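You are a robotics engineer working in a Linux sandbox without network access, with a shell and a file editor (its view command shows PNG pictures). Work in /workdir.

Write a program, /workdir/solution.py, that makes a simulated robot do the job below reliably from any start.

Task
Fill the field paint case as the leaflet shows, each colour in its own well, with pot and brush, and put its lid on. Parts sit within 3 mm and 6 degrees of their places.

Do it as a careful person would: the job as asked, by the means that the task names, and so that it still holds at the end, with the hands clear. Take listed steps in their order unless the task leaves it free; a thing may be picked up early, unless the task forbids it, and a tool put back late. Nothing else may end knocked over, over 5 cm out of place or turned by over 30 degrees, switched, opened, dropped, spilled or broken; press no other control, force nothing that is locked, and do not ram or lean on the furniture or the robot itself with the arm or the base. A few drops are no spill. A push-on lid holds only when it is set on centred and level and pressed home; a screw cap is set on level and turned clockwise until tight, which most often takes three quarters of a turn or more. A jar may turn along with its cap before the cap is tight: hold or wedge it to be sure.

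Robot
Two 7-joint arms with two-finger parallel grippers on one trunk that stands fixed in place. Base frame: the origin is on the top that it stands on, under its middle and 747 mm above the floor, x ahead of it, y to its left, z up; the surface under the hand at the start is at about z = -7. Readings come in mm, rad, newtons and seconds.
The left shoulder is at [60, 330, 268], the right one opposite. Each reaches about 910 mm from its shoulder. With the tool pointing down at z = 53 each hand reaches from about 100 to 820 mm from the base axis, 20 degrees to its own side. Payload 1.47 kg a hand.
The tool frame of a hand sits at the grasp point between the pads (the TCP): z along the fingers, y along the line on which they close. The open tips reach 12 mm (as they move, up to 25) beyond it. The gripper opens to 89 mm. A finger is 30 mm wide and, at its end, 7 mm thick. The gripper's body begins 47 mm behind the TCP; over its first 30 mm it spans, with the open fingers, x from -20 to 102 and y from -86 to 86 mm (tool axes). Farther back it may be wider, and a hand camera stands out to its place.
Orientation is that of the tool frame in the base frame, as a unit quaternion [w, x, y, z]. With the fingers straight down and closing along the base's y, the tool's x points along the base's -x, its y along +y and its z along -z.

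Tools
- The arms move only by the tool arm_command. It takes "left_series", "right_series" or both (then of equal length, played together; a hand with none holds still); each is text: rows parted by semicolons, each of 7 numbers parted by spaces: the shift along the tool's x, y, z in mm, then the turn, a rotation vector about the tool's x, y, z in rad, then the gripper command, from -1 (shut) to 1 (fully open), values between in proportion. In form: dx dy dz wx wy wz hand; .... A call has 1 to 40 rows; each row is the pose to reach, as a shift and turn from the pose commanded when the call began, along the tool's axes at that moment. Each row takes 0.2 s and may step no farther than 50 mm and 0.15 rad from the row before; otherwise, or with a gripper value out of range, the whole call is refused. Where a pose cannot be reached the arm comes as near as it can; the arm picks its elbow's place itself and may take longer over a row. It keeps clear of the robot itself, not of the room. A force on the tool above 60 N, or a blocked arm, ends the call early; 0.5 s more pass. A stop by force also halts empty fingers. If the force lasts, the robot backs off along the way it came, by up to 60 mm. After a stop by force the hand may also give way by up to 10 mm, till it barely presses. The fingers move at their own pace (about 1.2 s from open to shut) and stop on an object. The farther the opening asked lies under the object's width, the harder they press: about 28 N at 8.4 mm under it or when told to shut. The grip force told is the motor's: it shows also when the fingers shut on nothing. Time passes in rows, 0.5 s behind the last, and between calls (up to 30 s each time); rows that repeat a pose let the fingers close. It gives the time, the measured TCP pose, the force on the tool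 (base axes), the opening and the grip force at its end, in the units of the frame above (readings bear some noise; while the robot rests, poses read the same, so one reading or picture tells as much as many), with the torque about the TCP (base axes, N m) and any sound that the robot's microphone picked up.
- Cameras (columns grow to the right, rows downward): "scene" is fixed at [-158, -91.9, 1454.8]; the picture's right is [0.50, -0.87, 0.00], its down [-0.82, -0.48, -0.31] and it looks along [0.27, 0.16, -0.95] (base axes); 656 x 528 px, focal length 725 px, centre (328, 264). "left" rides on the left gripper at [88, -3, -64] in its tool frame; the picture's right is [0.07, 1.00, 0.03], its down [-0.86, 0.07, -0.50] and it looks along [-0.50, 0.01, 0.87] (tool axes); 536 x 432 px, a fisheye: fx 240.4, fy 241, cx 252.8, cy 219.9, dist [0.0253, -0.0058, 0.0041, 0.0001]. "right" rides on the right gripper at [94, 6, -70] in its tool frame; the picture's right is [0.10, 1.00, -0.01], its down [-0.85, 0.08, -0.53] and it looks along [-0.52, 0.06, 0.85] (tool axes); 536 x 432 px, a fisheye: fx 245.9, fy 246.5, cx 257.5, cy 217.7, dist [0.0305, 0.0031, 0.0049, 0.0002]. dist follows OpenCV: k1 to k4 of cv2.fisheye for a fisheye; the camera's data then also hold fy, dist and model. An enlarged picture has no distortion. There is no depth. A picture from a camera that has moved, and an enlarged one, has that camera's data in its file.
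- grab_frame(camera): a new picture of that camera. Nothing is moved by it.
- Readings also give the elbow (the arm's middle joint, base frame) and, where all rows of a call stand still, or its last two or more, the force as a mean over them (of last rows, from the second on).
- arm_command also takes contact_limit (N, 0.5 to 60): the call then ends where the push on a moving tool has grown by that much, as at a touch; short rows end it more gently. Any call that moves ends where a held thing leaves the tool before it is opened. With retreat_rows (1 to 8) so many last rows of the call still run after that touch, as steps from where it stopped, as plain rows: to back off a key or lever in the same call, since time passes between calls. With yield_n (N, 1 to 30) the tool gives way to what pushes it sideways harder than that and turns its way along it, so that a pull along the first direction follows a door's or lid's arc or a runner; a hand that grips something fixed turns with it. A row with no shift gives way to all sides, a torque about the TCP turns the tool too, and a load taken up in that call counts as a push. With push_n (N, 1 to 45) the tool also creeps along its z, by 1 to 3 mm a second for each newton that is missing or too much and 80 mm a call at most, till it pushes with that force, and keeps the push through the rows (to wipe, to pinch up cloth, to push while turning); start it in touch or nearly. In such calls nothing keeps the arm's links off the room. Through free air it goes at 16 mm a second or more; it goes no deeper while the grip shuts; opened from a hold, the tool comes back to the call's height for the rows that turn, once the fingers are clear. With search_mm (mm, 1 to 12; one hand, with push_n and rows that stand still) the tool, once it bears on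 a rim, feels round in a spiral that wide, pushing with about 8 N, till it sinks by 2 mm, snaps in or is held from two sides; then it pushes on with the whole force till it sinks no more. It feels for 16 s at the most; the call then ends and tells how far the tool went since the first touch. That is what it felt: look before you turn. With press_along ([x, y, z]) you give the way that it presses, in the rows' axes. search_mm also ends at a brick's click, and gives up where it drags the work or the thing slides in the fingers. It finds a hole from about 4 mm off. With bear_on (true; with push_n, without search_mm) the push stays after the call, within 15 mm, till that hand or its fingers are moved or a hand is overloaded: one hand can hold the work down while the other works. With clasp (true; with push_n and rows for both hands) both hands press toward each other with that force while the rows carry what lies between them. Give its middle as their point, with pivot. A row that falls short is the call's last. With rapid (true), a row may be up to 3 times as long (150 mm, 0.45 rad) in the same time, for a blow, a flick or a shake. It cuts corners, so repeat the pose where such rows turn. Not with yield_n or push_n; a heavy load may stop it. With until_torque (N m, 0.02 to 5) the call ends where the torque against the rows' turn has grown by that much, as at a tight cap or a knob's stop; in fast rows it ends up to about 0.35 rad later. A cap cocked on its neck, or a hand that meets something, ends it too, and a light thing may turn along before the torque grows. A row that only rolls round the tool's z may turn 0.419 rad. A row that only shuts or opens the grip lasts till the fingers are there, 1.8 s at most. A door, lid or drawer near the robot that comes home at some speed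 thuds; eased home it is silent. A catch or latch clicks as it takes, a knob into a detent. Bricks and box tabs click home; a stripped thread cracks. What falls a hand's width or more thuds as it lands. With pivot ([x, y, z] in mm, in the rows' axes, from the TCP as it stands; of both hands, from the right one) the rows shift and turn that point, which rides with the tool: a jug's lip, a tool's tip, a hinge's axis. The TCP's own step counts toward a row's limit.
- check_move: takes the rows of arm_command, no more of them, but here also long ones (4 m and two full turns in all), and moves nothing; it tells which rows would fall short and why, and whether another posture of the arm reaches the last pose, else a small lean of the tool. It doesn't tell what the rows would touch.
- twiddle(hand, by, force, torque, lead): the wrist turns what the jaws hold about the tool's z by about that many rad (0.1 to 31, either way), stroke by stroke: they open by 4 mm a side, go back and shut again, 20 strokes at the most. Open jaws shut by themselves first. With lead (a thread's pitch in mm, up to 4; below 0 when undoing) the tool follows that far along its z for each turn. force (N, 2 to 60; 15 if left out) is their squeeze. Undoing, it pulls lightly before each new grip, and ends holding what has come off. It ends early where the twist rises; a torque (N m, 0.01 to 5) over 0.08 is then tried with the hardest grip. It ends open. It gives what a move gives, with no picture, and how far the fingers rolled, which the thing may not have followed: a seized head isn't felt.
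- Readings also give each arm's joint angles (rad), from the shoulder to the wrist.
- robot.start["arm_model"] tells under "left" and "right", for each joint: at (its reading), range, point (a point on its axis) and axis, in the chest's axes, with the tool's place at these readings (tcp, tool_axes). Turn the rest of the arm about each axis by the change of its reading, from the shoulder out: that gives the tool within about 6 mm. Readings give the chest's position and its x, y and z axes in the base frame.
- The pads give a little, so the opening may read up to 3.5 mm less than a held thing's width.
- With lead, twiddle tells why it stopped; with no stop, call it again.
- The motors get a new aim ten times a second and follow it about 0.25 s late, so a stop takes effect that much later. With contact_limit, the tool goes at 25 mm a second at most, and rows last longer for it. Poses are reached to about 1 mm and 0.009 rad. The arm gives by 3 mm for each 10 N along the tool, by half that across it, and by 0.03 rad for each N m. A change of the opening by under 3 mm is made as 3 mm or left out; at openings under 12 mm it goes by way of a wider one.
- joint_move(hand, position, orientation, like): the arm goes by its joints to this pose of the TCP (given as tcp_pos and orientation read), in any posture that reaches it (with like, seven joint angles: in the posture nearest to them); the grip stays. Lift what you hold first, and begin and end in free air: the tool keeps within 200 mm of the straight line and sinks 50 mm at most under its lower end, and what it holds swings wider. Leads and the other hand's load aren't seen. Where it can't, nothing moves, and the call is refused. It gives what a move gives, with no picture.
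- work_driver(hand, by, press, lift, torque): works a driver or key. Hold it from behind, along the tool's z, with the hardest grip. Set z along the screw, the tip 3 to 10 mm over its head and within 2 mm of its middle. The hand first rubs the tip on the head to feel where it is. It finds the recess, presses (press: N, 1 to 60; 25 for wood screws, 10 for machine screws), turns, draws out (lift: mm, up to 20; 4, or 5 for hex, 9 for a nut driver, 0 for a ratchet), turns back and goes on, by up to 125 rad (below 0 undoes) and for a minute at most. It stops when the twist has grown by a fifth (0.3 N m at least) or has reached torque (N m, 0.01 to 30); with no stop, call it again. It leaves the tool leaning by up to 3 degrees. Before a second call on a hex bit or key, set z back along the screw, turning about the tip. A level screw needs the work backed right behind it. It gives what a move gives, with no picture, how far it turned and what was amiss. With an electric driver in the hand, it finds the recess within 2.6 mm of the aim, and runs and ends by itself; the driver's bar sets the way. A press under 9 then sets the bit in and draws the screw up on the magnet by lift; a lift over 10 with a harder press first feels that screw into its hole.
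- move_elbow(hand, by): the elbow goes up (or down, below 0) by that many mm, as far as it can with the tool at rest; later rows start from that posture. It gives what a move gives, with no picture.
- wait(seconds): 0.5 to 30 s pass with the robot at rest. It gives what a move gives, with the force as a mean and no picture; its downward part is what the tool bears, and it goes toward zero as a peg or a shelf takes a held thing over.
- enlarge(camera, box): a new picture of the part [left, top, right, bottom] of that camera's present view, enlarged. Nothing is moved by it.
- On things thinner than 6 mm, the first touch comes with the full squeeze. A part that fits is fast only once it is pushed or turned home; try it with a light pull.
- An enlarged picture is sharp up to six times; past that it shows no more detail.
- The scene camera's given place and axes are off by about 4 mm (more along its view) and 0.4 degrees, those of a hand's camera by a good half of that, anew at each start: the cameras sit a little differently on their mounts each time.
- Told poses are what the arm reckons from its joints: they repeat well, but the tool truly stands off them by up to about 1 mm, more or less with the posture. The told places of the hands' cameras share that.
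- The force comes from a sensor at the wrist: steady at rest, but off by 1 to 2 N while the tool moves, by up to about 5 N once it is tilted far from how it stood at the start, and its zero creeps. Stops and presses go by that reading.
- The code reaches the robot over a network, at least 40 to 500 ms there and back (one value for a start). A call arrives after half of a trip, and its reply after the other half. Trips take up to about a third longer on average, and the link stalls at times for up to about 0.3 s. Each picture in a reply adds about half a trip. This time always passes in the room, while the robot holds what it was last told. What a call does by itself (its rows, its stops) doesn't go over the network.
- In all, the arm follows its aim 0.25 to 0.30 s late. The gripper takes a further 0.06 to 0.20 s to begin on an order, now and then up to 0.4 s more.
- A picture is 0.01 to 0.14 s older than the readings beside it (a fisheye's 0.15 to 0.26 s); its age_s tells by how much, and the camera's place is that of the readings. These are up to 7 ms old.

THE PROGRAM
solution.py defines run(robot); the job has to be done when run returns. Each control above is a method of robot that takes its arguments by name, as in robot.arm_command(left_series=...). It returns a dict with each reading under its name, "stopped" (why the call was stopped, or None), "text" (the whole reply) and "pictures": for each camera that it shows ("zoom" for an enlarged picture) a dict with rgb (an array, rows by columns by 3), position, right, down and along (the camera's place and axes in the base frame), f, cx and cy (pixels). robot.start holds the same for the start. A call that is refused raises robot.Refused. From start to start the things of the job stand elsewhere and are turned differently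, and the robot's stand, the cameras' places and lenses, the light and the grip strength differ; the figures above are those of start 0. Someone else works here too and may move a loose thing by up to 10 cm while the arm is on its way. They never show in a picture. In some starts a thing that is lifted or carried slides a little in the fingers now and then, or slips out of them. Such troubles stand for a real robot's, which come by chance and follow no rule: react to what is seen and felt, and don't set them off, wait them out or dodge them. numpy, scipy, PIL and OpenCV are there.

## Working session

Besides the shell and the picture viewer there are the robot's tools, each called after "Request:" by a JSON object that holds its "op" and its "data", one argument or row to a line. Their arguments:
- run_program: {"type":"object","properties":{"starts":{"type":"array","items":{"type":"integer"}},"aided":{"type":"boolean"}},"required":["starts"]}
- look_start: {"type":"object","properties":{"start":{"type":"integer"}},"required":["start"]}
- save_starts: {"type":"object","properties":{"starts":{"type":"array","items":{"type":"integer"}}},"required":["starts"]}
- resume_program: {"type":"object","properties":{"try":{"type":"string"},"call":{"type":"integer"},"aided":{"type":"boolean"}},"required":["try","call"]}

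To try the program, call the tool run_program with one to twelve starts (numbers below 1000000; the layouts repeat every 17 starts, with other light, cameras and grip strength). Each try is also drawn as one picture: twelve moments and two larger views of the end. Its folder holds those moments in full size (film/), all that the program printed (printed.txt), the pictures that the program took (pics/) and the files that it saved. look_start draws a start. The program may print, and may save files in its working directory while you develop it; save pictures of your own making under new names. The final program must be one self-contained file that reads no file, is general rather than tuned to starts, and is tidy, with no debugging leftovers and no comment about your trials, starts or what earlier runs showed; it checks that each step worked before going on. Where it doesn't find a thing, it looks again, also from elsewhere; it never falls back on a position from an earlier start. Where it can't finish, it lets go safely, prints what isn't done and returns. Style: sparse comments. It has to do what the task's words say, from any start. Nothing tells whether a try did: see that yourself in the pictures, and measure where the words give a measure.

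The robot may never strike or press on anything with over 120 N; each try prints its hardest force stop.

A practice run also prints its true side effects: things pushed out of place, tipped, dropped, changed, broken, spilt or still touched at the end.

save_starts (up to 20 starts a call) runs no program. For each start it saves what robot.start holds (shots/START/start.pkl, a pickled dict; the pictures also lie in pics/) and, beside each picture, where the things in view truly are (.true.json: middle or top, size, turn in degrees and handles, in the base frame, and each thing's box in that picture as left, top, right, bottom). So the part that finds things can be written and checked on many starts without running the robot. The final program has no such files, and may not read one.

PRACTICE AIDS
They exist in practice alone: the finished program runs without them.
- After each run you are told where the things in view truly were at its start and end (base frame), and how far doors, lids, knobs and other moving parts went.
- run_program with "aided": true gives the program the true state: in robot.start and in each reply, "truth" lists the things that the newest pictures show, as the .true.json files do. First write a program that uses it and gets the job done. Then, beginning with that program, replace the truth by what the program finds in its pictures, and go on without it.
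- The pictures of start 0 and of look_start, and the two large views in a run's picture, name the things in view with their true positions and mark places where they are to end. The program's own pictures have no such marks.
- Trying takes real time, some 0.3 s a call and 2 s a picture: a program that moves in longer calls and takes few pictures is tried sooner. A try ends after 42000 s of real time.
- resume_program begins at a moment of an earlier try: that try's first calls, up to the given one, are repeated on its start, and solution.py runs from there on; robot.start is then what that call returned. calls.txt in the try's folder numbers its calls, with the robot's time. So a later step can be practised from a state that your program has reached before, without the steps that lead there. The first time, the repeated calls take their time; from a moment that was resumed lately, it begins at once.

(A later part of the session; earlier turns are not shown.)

```bash
cd /workdir && wc -l src/*.py
```

```text
  171 src/a_core.py
  182 src/b_view.py
  179 src/c_arm.py
  100 src/d_shapes.py
  194 src/e_find.py
  243 src/f_parts.py
  251 src/g_room.py
  278 src/h_scout.py
  338 src/i_job.py
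 1936 total
```

```bash
cd /workdir && cat src/a_core.py src/c_arm.py
```

```text
"""Fill the field paint case as its leaflet shows and put the lid on.

Lengths are in mm. Shapes are nominal; their common scale is measured on the case.
"""
import itertools
from collections import Counter, namedtuple
from contextlib import suppress
from functools import cached_property

import cv2
import numpy as np
from scipy.optimize import least_squares, linear_sum_assignment
from scipy.spatial.transform import Rotation

X, Y, Z = np.eye(3)
FINGERS_DOWN = np.diag([-1.0, 1.0, -1.0])
FULL_GAP = 88.8


class Trouble(Exception):
    """A step did not work, and may be tried again."""


class GiveUp(Exception):
    """Trying the same step again is of no use."""


# ---------------------------------------------------------------- geometry

def turn(vector):
    return cv2.Rodrigues(np.asarray(vector, float))[0]


def about(axis, degrees):
    return turn(axis * np.radians(degrees))


def turn_vector(matrix):
    return Rotation.from_matrix(matrix).as_rotvec()


def norm(vectors):
    return np.linalg.norm(vectors, axis=-1)


def unit(vectors):
    return vectors / np.maximum(norm(vectors), 1e-9)[..., None]


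def wrap(degrees):
    return (degrees + 180) % 360 - 180


def bearing(vector):
    return np.degrees(np.arctan2(vector[1], vector[0]))


def grid(*values):
    return np.array(list(itertools.product(*values)), float)


def corners(low, high):
    return grid(*zip(low, high))


class Pose:
    def __init__(self, p=(0, 0, 0), R=np.eye(3)):
        self.p, self.R = np.array(p, float), R

    def __call__(self, points):
        return np.asarray(points, float) @ self.R.T + self.p

    def __matmul__(self, other):
        return Pose(self(other.p), self.R @ other.R)

    def __add__(self, shift):
        return Pose(self.p + shift, self.R)

    @property
    def inv(self):
        return Pose(-self.p @ self.R, self.R.T)

    @property
    def yaw(self):
        return bearing(self.R[:, 1]) - 90

    @property
    def tilt(self):
        return np.degrees(np.arccos(np.clip(self.R[2, 2], -1, 1)))

    def levelled(self):
        return Pose(self.p, about(Z, self.yaw))

    def spun(self, degrees):
        return Pose(self.p, self.R @ about(Z, degrees))

    def backed(self, length):
        return self + -length * self.R[:, 2]

    def at_height(self, z):
        return Pose([*self.p[:2], z], self.R)

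    def apart(self, other):
        """Distance in mm and angle in degrees."""
        return norm(other.p - self.p), np.degrees(norm(turn_vector(self.R.T @ other.R)))

    def near(self, other, mm, degrees):
        length, angle = self.apart(other)
        return length <= mm and angle <= degrees

    def toward(self, other, part):
        return Pose(self.p + part * (other.p - self.p), self.R @ turn(part * turn_vector(self.R.T @ other.R)))


def steps(start, goals, mm=40.0, degrees=8.0):
    path = []
    for goal in goals:
        length, angle = start.apart(goal)
        count = max(1, int(np.ceil(max(length / mm, angle / degrees))))
        path += [start.toward(goal, (k + 1) / count) for k in range(count)]
        start = goal
    return path


def tip_reach(gap):
    """How far the finger tips stand beyond the TCP; they swing on 55 mm links."""
    return np.sqrt(55.0 ** 2 - (35.5 - (FULL_GAP - gap) / 2) ** 2) - 30.0


def finger_boxes(gap, spread=0.0):
    """The room that the fingers take at this gap, and while each opens by spread."""
    tip, half = tip_reach(gap), gap / 2
    boxes = []
    for side in (-1, 1):
        for width, thick, back, front in ((15, 7, 18, 0), (15, 11, 38, 18), (16, 20, 52, 38), (17, 34, 75, 52)):
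            inner, outer = sorted((side * half, side * (half + thick + spread)))
            boxes.append(([-width, inner, tip - back], [width, outer, tip - front]))
    return boxes


PALM_BOX = ([-24, -58, -80], [24, 58, -45])
HAND_BOXES = [PALM_BOX, ([-42, -62, -150], [42, 62, -78]), ([-48, -48, -290], [48, 48, -150]),
              ([70, -30, -108], [126, 30, -52]), ([30, -14, -138], [84, 14, -76])]


def blocks(boxes, pose=Pose()):
    """Boxes (low, high) of that frame, each as its middle, half size and three axes."""
    low, high = np.array(boxes, float).transpose(1, 0, 2)
    axes = np.tile(pose.R.T, (len(low), 1, 1))
    return np.concatenate([pose((low + high) / 2)[:, None], (high - low)[:, None] / 2, axes], 1)


def round_boxes(radius, low, high):
    return [([-a * radius, -b * radius, low], [a * radius, b * radius, high])
            for a, b in ((1, 0.45), (0.8, 0.8), (0.45, 1))]


def clearance(first, second, most=20.0):
    """A lower bound on the distance between two sets of blocks; below 0 where they overlap."""
    def gaps(a, b, axes):
        extent = sum((abs(axes @ block[:, 2:].transpose(0, 2, 1)) * block[:, 1:2]).sum(2) for block in (a, b))
        return (abs((axes * (a[:, :1] - b[:, :1])).sum(2)) - extent).max(1)

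    a, b = np.repeat(first, len(second), 0), np.tile(second, (len(first), 1, 1))
    by_faces = gaps(a, b, np.concatenate([a[:, 2:], b[:, 2:]], 1))
    close = by_faces < most
    a, b = a[close], b[close]
    by_edges = gaps(a, b, unit(np.cross(a[:, 2:, None], b[:, None, 2:]).reshape(-1, 9, 3) + 1e-6))
    return np.maximum(by_faces[close], by_edges).min(initial=most)


# ---------------------------------------------------------------- the arms

def camera_pose(picture):
    axes = np.array([picture["right"], picture["down"], picture["along"]], float).T
    return Pose(picture["position"], Rotation.from_matrix(axes).as_matrix())


class Arm:
    def __init__(self, robot, name):
        self.robot, self.name = robot, name
        model, chest = robot.start["arm_model"][name], np.array(robot.start["chest position"])
        self.rest, self.limits = np.array(model["at"]), np.array(model["range"])
        self.pivots, self.axes = np.array(model["point"]) + chest, unit(np.array(model["axis"]))
        self.shoulder, self.sense = self.pivots[0], np.sign(self.axes[0, 2])
        self.read(robot.start)
        self.rest_pose = self.aim = self.pose
        self.opening, self.parked = FULL_GAP, False
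        self.part = self.held = self.width = None
        self.lens = robot.start["pictures"][name]
        self.told_mount = self.mount = self.pose.inv @ camera_pose(self.lens)

    def read(self, reply):
        w, *xyz = reply[self.name + "_orientation"]
        self.pose = Pose(reply[self.name + "_tcp_pos"], Rotation.from_quat([*xyz, w]).as_matrix())
        self.joints = np.array(reply[self.name + "_joint angles"])
        self.force = np.array(reply[self.name + "_force"])
        self.gap = reply[self.name + "_finger_gap"]

    def forward(self, joints):
        """Tool pose, joint pivots and joint axes at these angles."""
        frame, pivots, axes = Pose(), [], []
        for pivot, axis, angle in zip(self.pivots, self.axes, joints - self.rest):
            pivots.append(frame(pivot))
            axes.append(frame.R @ axis)
            R = turn(axis * angle)
            frame = frame @ Pose(pivot - R @ pivot, R)
        return frame @ self.rest_pose, np.array(pivots), np.array(axes)

    def outward(self, point):
        """The tool's yaw that keeps the wrist mid-range, with the camera away from the shoulder."""
        return bearing(point - self.shoulder) + 180

    def solve(self, goal, margin=0.03):
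        """Joint angles for this tool pose with the elbow up, or None."""
        heading = bearing(goal.backed(250).p - self.shoulder)
        roll = wrap(heading + 180 - goal.yaw)
        joints = np.array([self.sense * np.radians(heading), 0, 0, 2.3, 0, 0.85, self.sense * np.radians(roll)])
        moving = [0, 1, 3, 4, 5, 6]
        for _ in range(25):
            pose, pivots, axes = self.forward(joints)
            miss = np.r_[(goal.p - pose.p) / 300, turn_vector(goal.R @ pose.R.T)]
            if norm(miss) < 1e-3:
                joints[6] = np.radians(wrap(np.degrees(joints[6])))
                inside = (joints > self.limits[:, 0] + margin) & (joints < self.limits[:, 1] - margin)
                return joints if inside.all() and abs(joints[6]) < 2.85 and joints[3] > 0.5 else None
            slopes = np.c_[np.cross(axes, pose.p - pivots) / 300, axes][moving].T
            change = np.linalg.solve(slopes.T @ slopes + 1e-3 * np.eye(6), slopes.T @ miss)
            joints[moving] += change / max(1.0, abs(change).max() / 0.5)
        return None

    def series(self, path, opening=None):
        grip = np.clip(2 * (opening or self.opening) / FULL_GAP - 1, -1, 1)
        rows = [self.aim.inv @ pose for pose in path]
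        text = ";".join(" ".join(f"{v:.5f}" for v in (*row.p, *turn_vector(row.R), grip)) for row in rows)
        return {self.name + "_series": text}

    def play(self, path, **options):
        """Run these rows; tells whether a contact limit ended them."""
        for first in range(0, len(path), 40):
            rows = path[first:first + 40]
            reply = self.robot.arm_command(**self.series(rows), **options)
            self.read(reply)
            stopped = reply["stopped"]
            if stopped and "row's line" in stopped:
                line = [self.aim] + steps(self.aim, rows, 0.2, 1.0)
                self.aim = min(line, key=lambda pose: norm(pose.p - self.pose.p))
                return True
            if stopped or not self.pose.near(rows[-1], 4 + 0.7 * norm(self.force), 4):
                self.aim = self.pose
                raise Trouble(stopped or f"the {self.name} hand fell short")
            self.aim = rows[-1]
        return False

    def move(self, *goals, mm=30.0, degrees=8.0, **options):
        return self.play(steps(self.aim, goals, mm, degrees), **options)

    def approach(self, goal):
        if self.move(goal, mm=5.0, contact_limit=7):
            raise Trouble(f"the {self.name} hand met something")

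    def pause(self):
        self.play([self.aim])

    def grip(self, opening):
        self.opening = float(np.clip(opening, 0, FULL_GAP))
        self.pause()

    def body(self, pose):
        """The blocks of the hand and its load."""
        hand = blocks(finger_boxes(self.gap) + HAND_BOXES, pose)
        return np.concatenate([hand, blocks(self.part.boxes, pose @ self.held)]) if self.part else hand

    def can_follow(self, path):
        """Whether the arm gets along these poses, clear of the robot itself."""
        path = path[::-1][::int(np.ceil(len(path) / 40))][::-1]
        try:
            return "fall short" not in self.robot.check_move(**self.series(path))["text"]
        except self.robot.Refused:
            return False

    def may_stand(self, pose, opening=None):
        """Whether any posture brings the tool there, clear of the robot itself."""
        return "no clear posture" not in self.robot.check_move(**self.series([pose], opening))["text"]

    def glide(self, poses, *onward):
        """Go along these poses by rows, if the arm can and gets onward from there; tells whether it went."""
        path = steps(self.aim, poses, mm=35)
        possible = self.can_follow([*path, *onward])
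        if possible:
            self.play(path)
        return possible

    def swing(self, goal, joints):
        """Go by the joints, through free air; tells whether there was a way."""
        x, y, z, w = Rotation.from_matrix(goal.R).as_quat().tolist()
        try:
            reply = self.robot.joint_move(hand=self.name, position=goal.p.tolist(),
                                          orientation=[w, x, y, z], like=joints.tolist())
        except self.robot.Refused:
            return False
        self.read(reply)
        self.aim = goal
        if reply["stopped"] or not self.pose.near(goal, 5, 3):
            self.aim = self.pose
            raise Trouble(reply["stopped"] or f"the {self.name} hand fell short")
        return True

    def station(self, heading, radius, z):
        """A tool pose about the shoulder; the heading counts toward the other arm."""
        place = self.shoulder * [1, 1, 0] + radius * about(Z, self.sense * heading) @ X + z * Z
        return Pose(place, about(Z, self.outward(place)) @ FINGERS_DOWN)

    def front_heading(self, pose):
        """The heading over the open table that is nearest to that of the pose."""
        return np.clip(self.sense * bearing(pose.p - self.shoulder), -60, 45)

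    def viewpoint(self, target, distance, yaw, pitch, slant=18.0):
        """The tool pose whose camera has the target at this distance, slant degrees off the tool's axis."""
        R = about(Z, yaw) @ FINGERS_DOWN @ about(Y, pitch)
        return Pose(target - R @ (self.mount.p + distance * about(Y, -slant) @ Z), R)

    def fisheye(self, flat):
        radius = np.maximum(norm(flat), 1e-9)[:, None]
        angle = np.arctan(radius)
        bent = angle * (1 + sum(k * angle ** (2 * n + 2) for n, k in enumerate(self.lens["dist"])))
        return flat * bent / radius * [self.lens["f"], self.lens["fy"]] + [self.lens["cx"], self.lens["cy"]]

    def look(self, points, masked=True):
        """An enlarged picture that takes in these points, as far as the camera sees them."""
        local = (self.pose @ self.mount).inv(points)
        flat = np.clip(local[:, :2] / np.maximum(local[:, 2:], 1.0), [-1.3, -1.1], [1.3, 0.9])
        middle = (flat.min(0) + flat.max(0)) / 2
        half = np.maximum(np.ptp(flat, axis=0) / 2, 0.2)
        return self.picture(middle - half, middle + half, masked)

    def picture(self, low, high, masked=True):
        a, b, c, d = self.fisheye(corners(low, high))
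        rows, columns = self.lens["rgb"].shape[:2]
        box = max(a[0], b[0], 0), max(a[1], c[1], 0), min(c[0], d[0], columns), min(b[1], d[1], rows)
        picture = self.robot.enlarge(camera=self.name, box=[int(round(v)) for v in box])["pictures"]["zoom"]
        tool = camera_pose(picture) @ self.told_mount.inv
        view = View(picture, tool @ self.mount, tool)
        if masked:
            view.hide_boxes(finger_boxes(self.gap) + [PALM_BOX], tool)
        if masked and self.part:
            view.hide_boxes([(self.part.low, self.part.high)], tool @ self.held)
        return view
```

```bash
cd /workdir && cat src/g_room.py
```

```text
# ---------------------------------------------------------------- the room and the ways through it

MAST_BOXES = round_boxes(52, -20, 115) + [([-300, -45, 0], [10, 45, 600])]
BASE_BOXES = round_boxes(42, -20, 330)
BASE_BERTH = round_boxes(62, -20, 170) + round_boxes(78, 170, 330)
SIDE_REACH, TALLEST_PART, PILE_HEIGHT = 730.0, 30.0, 90.0
HOVER, SWING_SAG, WIDE_BERTH = 35.0, 50.0, 35.0


class Room:
    """What stands about, as far as it has been seen."""

    def __init__(self, arms):
        self.arms, self.scale = arms, 1.0
        self.case = self.board = self.leaflet = None
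        self.parts, self.clutter = [], []
        self.case_in_doubt = True
        self.board_top = self.table_top = 0.0

    def on_board(self, points, margin=0.0):
        return (abs(self.board.inv(points)[..., :2]) < np.multiply(BOARD_SIZE, self.scale) / 2 - margin).all(-1)

    def in_case(self, points):
        return (abs(self.case.inv(points)[..., :2]) < np.multiply(CASE_INNER, self.scale) / 2).all(-1)

    def floor(self, points, margin=0.0):
        outside = np.where(self.on_board(points, margin), self.board_top, self.table_top)
        return np.where(self.in_case(points), self.case.p[2], outside)

    def settled(self, part, seen):
        """The seen pose, rid of such an error in distance as a picture leaves."""
        pose, ray = seen.pose, seen.pose.p - seen.view.camera.p
        points = pose(grid(*np.linspace(part.low, part.high, 9).T))
        gap, doubt = (points[:, 2] - self.floor(points, 4.0)).min(), (norm(ray) - 170) / 25
        return pose + -gap * ray / ray[2] if -max(doubt, 0.0) < gap < max(doubt, 2.5) else pose

    def tall_things(self, base=BASE_BERTH):
        things = [blocks(MAST_BOXES)] + [blocks(base, Pose(arm.shoulder * [1, 1, 0])) for arm in self.arms]
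        return things + ([blocks([SHEET_BOX], self.leaflet)] if self.leaflet else [])

    @property
    def carrier(self):
        return next((arm for arm in self.arms if arm.part), None)

    def other(self, arm):
        return self.arms[arm is self.arms[0]]

    def keep_out(self, arm, headroom=0.0, berth=0.0):
        """What a travelling hand stays out of: the other arm, and all that could lie on the table."""
        top = self.board_top + TALLEST_PART + headroom
        other_arm = round_boxes(62 + berth, -290, -100) + round_boxes(96 + berth, -100, 100)
        things = self.tall_things() + [blocks([([-2e3, -2e3, -99], [2e3, 2e3, top])]),
                                       blocks(other_arm, Pose(self.other(arm).shoulder))]
        if self.board:
            side = BOARD_SIZE[0] * self.scale / 2 + 50
            things.append(blocks([([side, -900, 0], [2e3, 900, PILE_HEIGHT]),
                                  ([-2e3, -900, 0], [-side, 900, PILE_HEIGHT])], self.board.at_height(self.table_top)))
        return np.concatenate(things + self.part_blocks())

    def place(self, part):
        return self.case @ part.seat if part.seated else part.pose

    def part_blocks(self, without=None):
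        left_out = [without] + [arm.part for arm in self.arms]
        return [blocks(part.boxes, self.place(part)) for part in self.parts if not part.lost and part not in left_out]

    def case_walls(self):
        (x, y), (inner_x, inner_y) = np.array(CASE_OUTER) / 2, np.array(CASE_INNER) / 2
        walls = [(-x, -y, x, -inner_y), (-x, inner_y, x, y), (-x, -y, -inner_x, y), (inner_x, -y, x, y)]
        return blocks(self.scale * np.array([([*w[:2], -CASE_FOOT], [*w[2:], CASE_TOP]) for w in walls]), self.case)

    def standing_things(self, without, base=BASE_BERTH):
        return np.concatenate(self.tall_things(base) + self.clutter + self.part_blocks(without) + [self.case_walls()])

    def obstacles(self, without, base=BASE_BOXES):
        floors = [blocks([([-2e3, -2e3, -99], [2e3, 2e3, self.table_top])])]
        for size, pose in ((BOARD_SIZE, self.board), (CASE_INNER, self.case)):
            x, y = np.multiply(size, self.scale) / 2
            floors.append(blocks([([-x, -y, -30], [x, y, 0])], pose))
        return np.concatenate(floors + [self.standing_things(without, base)])

    def sideways(self, points):
        return abs((self.case or Pose().spun(-90)).inv(points)[..., 0])

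    def suits(self, arm, joints):
        """The arm stays over the work area, where there is no wall, and its wrist well above it."""
        pivots, now = arm.forward(joints)[1], arm.forward(arm.joints)[1]
        limit = max(SIDE_REACH if self.case else 0, self.sideways(arm.shoulder) + 45, self.sideways(now).max() + 5)
        return self.sideways(pivots).max() < limit and joints[1] > min(-1.15, arm.joints[1] - 0.02) and pivots[5, 2] > 130

    def reaches(self, arm, *poses):
        return all(joints is not None and self.suits(arm, joints) for joints in map(arm.solve, poses))

    def route(self, arm, goal, by_joints=False):
        """Stops (pose, joint angles) in free air, from above the hand to above the goal; or None."""
        keep_out = self.keep_out(arm, SWING_SAG if by_joints else 0.0, WIDE_BERTH)

        def above(pose):
            inward = unit((arm.station(arm.front_heading(pose), 400, 0).p - pose.p) * [1, 1, 0])
            for rise, shift in sorted(grid(range(0, 200, 10), (0, 25, 50, 80, 120, 160)), key=sum):
                stop = pose + rise * Z + shift * inward
                if clearance(arm.body(stop), keep_out) >= 6 and (rise + shift == 0 or self.reaches(arm, stop)):
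                    return stop
            return None

        def in_front(pose):
            R = about(Z, arm.sense * arm.front_heading(pose) - bearing(pose.p - arm.shoulder))
            return Pose(arm.shoulder - R @ arm.shoulder, R) @ pose

        def along(postures, step):
            for start, end in zip(postures, postures[1:]):
                count = int((abs(end - start) * [1, 1, 1, 0.7, 0.5, 0.5, 0.3]).max() / step) + 1
                yield from ((arm.forward(joints)[0], joints) for joints in np.linspace(start, end, count + 1)[1:])

        first, last = above(arm.aim) or arm.aim.at_height(max(arm.aim.p[2], self.board_top + 130)), above(goal)
        if last is None or not self.reaches(arm, last, goal):
            return None
        start = arm.joints if first.near(arm.aim, 1, 1) or arm.solve(first) is None else arm.solve(first)
        least = min(3.0, clearance(arm.body(first), keep_out) - 1)
        detours = ([end + 50 * Z for end in (first, last)], [in_front(end) for end in (first, last)],
                   [arm.station(arm.front_heading(end), 400, 220) for end in (first, last)])
        longest = [detours[1][0], *detours[2], detours[1][1]]
        for between in [[]] + [some for both in detours for some in (both[1:], both[:1], both)] + [longest]:
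            postures = [start] + [arm.solve(stop) for stop in (*between, last)]
            if all(joints is not None for joints in postures) and all(
                    self.suits(arm, joints) and clearance(arm.body(pose), keep_out) >= least
                    for pose, joints in along(postures, 0.05)):
                stops = list(along(postures, 1.2 if by_joints else 0.1))
                return [(first, start), *stops[:-1], (last, postures[-1])]
        return None


def strain(arm, pose):
    """A cost for turning the wrist far from mid-range."""
    return (wrap(pose.yaw - arm.outward(pose.p)) / 55) ** 2


class Planner:
    """Chooses grips, and the poses in which held parts are let go."""

    def __init__(self, room):
        self.room = room

    def fits(self, obstacles, tool, grip, margin, least):
        fingers = np.array(finger_boxes(grip.width, grip.spread)) + margin * np.array([-X - Y, X + Y])
        return clearance(blocks([*fingers, *HAND_BOXES], tool), obstacles, 2.0) >= least

    def open_grips(self, part, pose, square):
        """The grips that a hand can take, cheapest first."""
        room, options = self.room, []
        obstacles = room.obstacles(part, BASE_BERTH if square else BASE_BOXES)
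        for grip, arm in itertools.product(part.grips(pose, square), room.arms):
            tool = pose @ grip.tool
            outside = abs(room.board.inv(tool([110, 0, -70]))[0]) - BOARD_SIZE[0] * room.scale / 2
            failures = sum(arm is other and tool.near(failed, 12, 15) for other, failed in part.failed_grips)
            cost = strain(arm, tool) + max(0.0, outside - 50) / 10 + norm(tool.p - arm.shoulder) / 100 + 20 * failures
            for spread, risk in ((8.0, 0), (5.0, 3), (3.0, 12)) if failures < 2 else ():
                options.append(grip._replace(cost=grip.cost + cost + risk, arm=arm, spread=spread))
        out_of_reach, given = Counter(), set()
        for grip in sorted(options, key=lambda grip: grip.cost):
            tool = pose @ grip.tool
            kind = grip.arm, tool.R.round(2).tobytes()
            if out_of_reach[kind] < 5 and (grip.arm, grip.tool) not in given \
                    and self.fits(obstacles, tool, grip, 0.7 * (grip.spread - 3), 0.8):
                given.add((grip.arm, grip.tool))
                if room.reaches(grip.arm, tool, tool.backed(HOVER)):
                    yield grip
                else:
                    out_of_reach[kind] += 1

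    def seating(self, arm, part, held, width):
        """The cost of putting the part in when it is held so, and its pose in the case; or None."""
        room, options = self.room, []
        things = room.standing_things(part)
        hand = finger_boxes(width - 6, 5.5) + HAND_BOXES
        for twin in part.twins:
            place = part.seat @ Pose(R=twin)
            tool = room.case @ place @ held.inv
            tips = tool(grid((-15, 15), (-width / 2 - 9, width / 2 + 9), [tip_reach(width)]))
            short = room.case.p[2] + 0.7 - tips[:, 2].min()
            if short > (5.5 if isinstance(part, Brush) else 1.3):
                continue
            place, tool = place + max(short, 0) * Z, tool + max(short, 0) * Z
            spare = clearance(blocks(hand, tool), things, 3.0)
            if spare > -0.5 and room.reaches(arm, tool, tool + HOVER * Z):
                cramp = max(0.0, abs(norm((tool.p - arm.shoulder)[:2]) - 455) - 205) / 5
                options.append((strain(arm, tool) + cramp + 2 * (3 - spare) + (180 - tool.tilt), place))
        return min(options, key=lambda option: option[0], default=None)

    def direct_grips(self, part, pose):
        """The grips with which the part can go straight to its seat, best first."""
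        waiting = []
        for grip in self.open_grips(part, pose, True):
            while waiting and waiting[0].cost <= grip.cost:
                yield waiting.pop(0)
            seating = self.seating(grip.arm, part, part.like(grip.tool.inv, Pose(R=FINGERS_DOWN)), grip.width)
            if seating:
                waiting = sorted(waiting + [grip._replace(cost=grip.cost + seating[0])], key=lambda grip: grip.cost)
        yield from waiting

    def grips_for(self, part):
        yield from self.direct_grips(part, part.pose)
        usable = {}
        for grip in self.open_grips(part, part.pose, False):
            kind = grip.arm, grip.tool.R.round(2).tobytes()
            if kind not in usable:
                usable[kind] = any(self.stopovers(grip.arm, part, grip.tool.inv, grip.width))
            if usable[kind]:
                yield grip

    def free_spots(self, part):
        room = self.room
        radius = norm(part.high[:2])
        spots = room.board(grid(np.arange(-350, 351, 25), np.arange(-125, 126, 25), [0]))
        spots = spots[room.on_board(spots, min(radius + 15, 60)) & ~room.in_case(spots)]
        things, taken = room.standing_things(part), []
        for spot in sorted(spots, key=lambda spot: norm(spot - part.pose.p)):
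            if all(norm(spot - other) > 45 for other in taken) and \
                    clearance(blocks(round_boxes(max(radius, 45), 0, 40), Pose(spot)), things) > 0:
                taken.append(spot)
                yield spot

    def stopovers(self, arm, part, held, width):
        """Tool poses that set the part on the board, better placed for the next grip."""
        def tilt(pitch):
            return Pose(R=FINGERS_DOWN @ about(Y, pitch) @ held.R).tilt

        pitch = min(range(-20, 51, 2), key=tilt)
        upright = tilt(pitch) < 32
        if not upright:
            pitch = min(range(-20, 61, 2), key=lambda pitch: abs(tilt(pitch) - 90))
            if part.pose.tilt < 120 or abs(tilt(pitch) - 90) > 12:
                return
        room, hand = self.room, finger_boxes(width, 6.0) + HAND_BOXES
        things = room.standing_things(part)
        second_best = []
        for spot, yaw in itertools.product(self.free_spots(part), (0, 45, -45, 90, -90, 135, -135)):
            lying = Pose(spot, about(Z, arm.outward(spot) + yaw) @ FINGERS_DOWN @ about(Y, pitch) @ held.R)
            lying += (spot[2] - lying(corners(part.low, part.high))[:, 2].min()) * Z
            tool = lying @ held.inv
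            if norm((spot - arm.shoulder)[:2]) > 250 and clearance(blocks(hand, tool), things) > 6 \
                    and room.reaches(arm, tool, tool + 45 * Z, tool.backed(HOVER)):
                if not upright or any(self.direct_grips(part, lying.levelled().at_height(spot[2] - part.low[2]))):
                    yield tool
                elif len(second_best) < 12:
                    second_best.append(tool)
                else:
                    break
        yield from reversed(second_best)
```

```bash
cd /workdir && cat src/h_scout.py
```

```text
# ---------------------------------------------------------------- moving about and looking

LOOKS = (350, (0, 45, -45, 90, -90, 135, -135)), (300, (70, -70, 115, -115, 20, -20))


class Scout:
    """Takes the hands about the room and keeps its picture up to date."""

    def __init__(self, room):
        self.room = room

    def park(self, arm):
        room = self.room
        outward = np.clip(560 - room.sideways(arm.shoulder), -20, 300) if room.case else 0
        if not arm.parked:
            goal = arm.station(-np.degrees(np.arcsin(outward / 330)), 330, 240)
            if not self.go(arm, goal):
                raise Trouble(f"the {arm.name} arm cannot make room")
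            arm.parked = True

    def follow(self, arm, goal, by_joints):
        route = self.room.route(arm, goal, by_joints)
        if route is None:
            return False
        arm.parked = False
        if by_joints:
            if not arm.aim.near(route[0][0], 1, 1):
                arm.move(route[0][0])
            arrived = all(arm.swing(*stop) for stop in route[1:])
        else:
            arrived = arm.glide([pose for pose, _ in route], goal)
        if arrived and not arm.aim.near(goal, 1, 1):
            arrived = arm.can_follow([goal])
            if arrived:
                arm.approach(goal)
        return arrived

    def go(self, arm, goal):
        """By preference a load goes low and by rows, an empty hand high and by the joints."""
        return any(self.follow(arm, goal, by_joints) for by_joints in (not arm.part, bool(arm.part)))

    def travel(self, arm, goal):
        """Go there with the other arm out of the way; tells whether there was a way."""
        if not self.room.reaches(arm, goal):
            return False
        self.park(self.room.other(arm))
        return arm.may_stand(goal) and self.go(arm, goal)

    def face(self, target, distance, yaws=LOOKS[0][1], pitches=(10, 0, 20, -10, 30, -20, -30), arms=None):
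        """Bring a hand's camera before the target, by the earliest choices that work; gives that arm, or None."""
        arms = sorted(arms or self.room.arms, key=lambda arm: norm(arm.shoulder - target))
        ranks = itertools.product(range(len(arms)), range(len(yaws)), range(len(pitches)))
        for rank in sorted(ranks, key=lambda rank: np.dot(rank, (6, 0.5, 1))):
            arm, yaw, pitch = arms[rank[0]], yaws[rank[1]], pitches[rank[2]]
            goal = arm.viewpoint(target, distance, arm.outward(target) + yaw, pitch)
            if clearance(arm.body(goal), self.room.keep_out(arm, berth=WIDE_BERTH)) > 0 and self.travel(arm, goal):
                arm.grip(arm.opening if arm.part else FULL_GAP)
                return arm
        return None

    def case_edges(self):
        room = self.room
        return case_outline(room.scale, [part.seat.p[:2] / room.scale for part in room.parts if part.seated])

    def fit_case(self, views, middle, radius, yaws, give):
        outline = self.case_edges()
        places = likely_places(views, outline, middle[2], middle - radius, middle + radius, 2.5, yaws)
        return best_of(outline.fit(views, place, (12, 6, 3, 1.5, 1), give) for place in places)

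    def overviews(self):
        """Wide pictures: about the case's last place, then of the whole table."""
        room = self.room
        arms = [room.carrier] if room.carrier else room.arms
        near = (self.face(room.case.p, *look, arms=arms) for look in (LOOKS if room.case else ()))
        far = (self.travel(arm, arm.station(heading, 470, 340)) and arm for heading in (40, 0) for arm in arms)
        for arm in filter(None, itertools.chain(near, far)):
            yield [arm.picture((left, -1.1), (left + 1.45, 0.35)) for left in (-1.3, -0.15)]

    def find_case(self):
        room = self.room
        middle = np.array([350, 0, room.case.p[2] if room.case else BOARD_THICK + CASE_FOOT])
        yaws = room.case.yaw + np.arange(-80, 81, 4) if room.case else range(0, 360, 4)
        for views in self.overviews():
            case, quality = self.fit_case(views, middle, np.array([280, 600, 0]), yaws, RESTING if room.board else LEVEL)
            note("find case", quality, case.p, case.yaw)
            if quality > 0.5:
                room.case, room.case_in_doubt = case, False
                return
        raise Trouble("the case is not to be seen")

    def case_view(self, arm, margin=10.0):
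        x, y = np.multiply(CASE_OUTER, self.room.scale) / 2 + margin
        return arm.look(self.room.case(corners([-x, -y, 0], [x, y, CASE_TOP])))

    def calibrate(self, arm, scale=None):
        """Measure the camera's mount on the empty case, by sight and then by touch."""
        room, views, poses = self.room, [], []
        for distance, yaws, pitches in ((330, (0, -30, 30, -70), (0, 10, -10, 20, -20, 30)),
                                        (190, (-75, -50), (0, -15, 15, -30)), (190, (0, -20), (-28, -15, 35)),
                                        (150, (0, 20), (0, 8, -8, 16, -16)), (190, (75, 50), (0, -15, 15, -30))):
            if self.face(room.case.p, distance, yaws, pitches, [arm]):
                view = self.case_view(arm)
                pose, quality = self.fit_case([view], room.case.p, 40, room.case.yaw + np.arange(-4, 5, 2), FREE)
                if quality > 0.6:
                    views.append(view)
                    poses.append(pose)
                    room.case = pose.levelled()
        if len(views) < 3:
            raise Trouble(f"the {arm.name} camera does not make out the case")
        *result, miss = calibrate(views, poses, arm.mount, room.scale, scale)
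        note("calib", arm.name, len(views), miss, result[2] * 246)
        if miss > 1.5:
            raise Trouble(f"the {arm.name} camera's views of the case disagree")
        arm.mount, room.case, room.scale = result
        arm.mount += self.height_error(arm) * Z

    def height_error(self, arm):
        """By how much the camera sees the case too high, as the finger tips feel it."""
        room = self.room
        arm.grip(14)
        pokes = [room.case @ Pose([x, y, tip_reach(arm.gap)], about(Z, spin) @ FINGERS_DOWN)
                 for x, y in ((75, -35), (84, 52)) for spin in (0, 180)]
        for poke in sorted(pokes, key=lambda poke: round(strain(arm, poke) / 3)):
            if room.reaches(arm, poke) and self.travel(arm, poke + HOVER * Z):
                poke = room.case.inv @ poke
                arm.pause()
                self.see_case(arm)
                poke = room.case @ poke
                arm.approach(poke + 8 * Z)
                touched = arm.move(poke + -5 * Z, mm=1.5, contact_limit=3)
                error = poke.p[2] - arm.pose.p[2]
                arm.move(poke + HOVER * Z)
                if touched:
                    note("touch", error)
                    room.case += -error * Z
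                    return error
        return 0.0

    def see_case(self, arm):
        room, view = self.room, self.case_view(arm)
        for part in room.parts:
            if not part.lost and part is not arm.part:
                view.hide_boxes(part.boxes, room.place(part))
        guess = room.case
        for least in (0.6, 0.45):
            case, quality = self.case_edges().fit([view], guess, (4, 2, 1, 0.6), LEVEL)
            note("case", quality, rel(room.case, case))
            if quality > least and abs(case.p[2] - room.case.p[2]) < 4:
                room.case = case
                return
            guess = self.fit_case([view], room.case.p, 25, room.case.yaw + np.arange(-8, 9, 2), RESTING)[0]
        room.case_in_doubt = True
        raise Trouble("the case is not where it was")

    def examine(self, arm, part, place, give=NEARBY):
        """The sightings of such a part in a close picture of that place, best first."""
        view = arm.look(part.surroundings(place))
        foot = place.at_height(place(corners(part.low, part.high))[:, 2].min()).p
        guesses = [place, *part.guesses(view, foot, part.margin)]
        sightings = sorted((part.fit(view, guess, give) for guess in guesses), key=lambda seen: -seen.quality)
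        note("exam", part.name, place.p, sightings[0].quality, sightings[0].pose.tilt, rel(place, sightings[0].pose))
        return [seen for seen in sightings if seen.quality > part.sure and not self.is_mirage(part, seen)]

    def is_mirage(self, part, seen):
        """Print on the leaflet and the pattern of the empty wells can look like parts."""
        room = self.room
        if not isinstance(part, Pan) or not room.in_case(seen.pose.p):
            return room.leaflet.inv(seen.pose.p)[2] < 0
        top = seen.pose(PAN_RIM * Z)
        ray = top - seen.view.camera.p
        spot = room.case.inv(top + ray * (room.case.p[2] - 1.5 - top[2]) / ray[2])
        lengthwise = abs(seen.pose.R[:, 1] @ room.case.R[:, 0]) < 0.12
        on_well = lengthwise and norm(np.multiply(WELLS, room.scale) - spot[:2]).min() < 3.5
        return seen.quality < 0.62 and (on_well or seen.pose.tilt > 50)

    def scan(self, target, kinds, distance, yaws):
        """Look the table over around the target. Gives the picture, and what it shows that was not known."""
        arm = self.face(target, distance, yaws)
        if arm is None:
            return None, []
        view = arm.look(np.array([target + point for point, _ in circle(0.48 * distance)]))
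        found = []
        for kind in kinds:
            known = [self.room.place(part).p for part in self.room.parts if type(part) is type(kind) and not part.lost]
            rough = [kind.fit(view, guess) for guess in kind.guesses(view, target, 0.5 * distance)]
            for seen in sorted(rough, key=lambda seen: -seen.quality):
                apart = [norm(view.project(place) - view.project(seen.pose.p)) / view.density(place) for place in known]
                if seen.quality > kind.likely and min(apart, default=99) > 8 and not self.is_mirage(kind, seen):
                    known.append(seen.pose.p)
                    close = [new for new in self.examine(arm, kind, seen.pose) if norm(new.pose.p - seen.pose.p) < 20]
                    found += [(kind, new) for new in close[:1]]
        return view, found

    def table_places(self, second_look):
        columns, rows = ((-450, -225, 0, 225, 450), (-220, -10, 170)) if second_look else ((-340, -110, 120, 350), (-140, 105))
        places = [self.room.case([x, y, -CASE_FOOT]) for k, x in enumerate(columns) for y in rows[::(-1) ** k]]
        return [np.maximum(place, [100, -2e3, -2e3]) for place in places]

    def survey(self):
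        """Find the board and every part; gives the sightings of the pans."""
        room, views, pans, others = self.room, [], [], {}
        pan, *singles = room.parts[len(WELLS) - 1:]
        for second_look in (False, True):
            for target in self.table_places(second_look):
                wanted = [part for part in singles if part not in others or others[part].quality < 0.7]
                if second_look and len(pans) >= len(WELLS) and len(others) == len(singles):
                    break
                view, found = self.scan(target, [pan] + wanted, *LOOKS[second_look])
                views += [view] if view else []
                for kind, seen in found:
                    if kind is not pan:
                        others[kind] = max(seen, others.get(kind, seen), key=lambda seen: seen.quality)
                    elif not room.in_case(seen.pose.p):
                        same = [old for old in pans if norm((old.pose.p - seen.pose.p)[:2]) < 11]
                        pans = [old for old in pans if all(old is not twin for twin in same)]
                        pans.append(max(same + [seen], key=lambda seen: seen.quality))
        self.find_board(views)
        for part, seen in others.items():
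            self.record(part, seen)
        self.find_clutter(views, [(pan, seen.pose) for seen in pans] + [(part, part.pose) for part in others])
        return pans

    def record(self, part, seen):
        inside = self.room.in_case(seen.pose.p)
        if part.felt_home or not inside:
            seen = part.squared(seen)
        seen = seen._replace(pose=part.like(seen.pose, (part.pose or seen.pose).levelled()))
        part.pose, part.lost = seen.pose if part.felt_home and inside else self.room.settled(part, seen), False

    def find_board(self, views):
        room = self.room
        room.board_top = room.case.p[2] - CASE_FOOT * room.scale
        room.table_top = room.board_top - BOARD_THICK * room.scale
        outline = board_outline(room.scale)
        places = likely_places(views, outline, room.board_top, room.case.p - 120, room.case.p + 120, 4.0,
                               room.case.yaw + np.arange(-15, 16, 1.0))
        room.board, quality = best_of(outline.fit(views, place, (10, 5, 2.5), RESTING) for place in places)
        note("board", quality, rel(room.case, room.board))
        if quality < 0.3:
            raise Trouble("the board under the case is not to be made out")

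    def find_clutter(self, views, known):
        """Note the wooden bits on the board, such as the brush's rests, as obstacles."""
        room, cell, height = self.room, 2.0, 10.0
        xs, ys = (np.arange(12 - half, half - 12, cell) for half in np.multiply(BOARD_SIZE, room.scale) / 2)
        places = room.board(grid(xs, ys, [height - 2])).reshape(len(xs), len(ys), 3)
        votes = np.zeros(places.shape[:2])
        for view in views:
            view.hide(room.case(corners([-125, -80, -CASE_FOOT], [125, 80, CASE_TOP]) * room.scale))
            for part, pose in known:
                view.hide(pose(corners(part.low, part.high)), 1.0)
            pixels = view.project(places)
            shown, warmth = view.shows(pixels), sample(view.warm, pixels)
            if shown.any():
                votes += shown * np.sign(warmth - np.median(warmth[shown]) - 22)
        _, _, patches, _ = cv2.connectedComponentsWithStats(np.uint8(votes > 0))
        for y, x, length, width, area in patches[1:]:
            if 3 <= area < 150:
                low = np.array([xs[x] - cell / 2, ys[y] - cell / 2, 0])
                room.clutter.append(blocks([(low, low + [width * cell, length * cell, height])], room.board))
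        note("clutter", [c[0, :2, :2].ravel().round() for c in room.clutter])

    def read_leaflet(self):
        """Gives the wells' colours, and whether the brush's tip points to the pot."""
        room = self.room
        for x, distance in ((165, 260), (165, 340), (30, 320), (-110, 320), (300, 320), (-250, 320)):
            target = room.case([x, 265, 30])
            for arm in sorted(room.arms, key=lambda arm: norm(arm.shoulder - target)):
                yaw = wrap(room.case.yaw + 90 - arm.outward(target))
                if self.face(target, distance, yaw + np.array([0, 25, -25, 50, -50]), (-24, -14, -4), [arm]):
                    plan = read_plan(arm.picture((-0.5, -0.6), (0.5, 0.3)))
                    if plan:
                        colours, tip_to_pot, room.leaflet = plan
                        note("leaflet", tip_to_pot, rel(room.case, room.leaflet))
                        return colours, tip_to_pot
        raise Trouble("the leaflet's picture from above is not to be seen")
```

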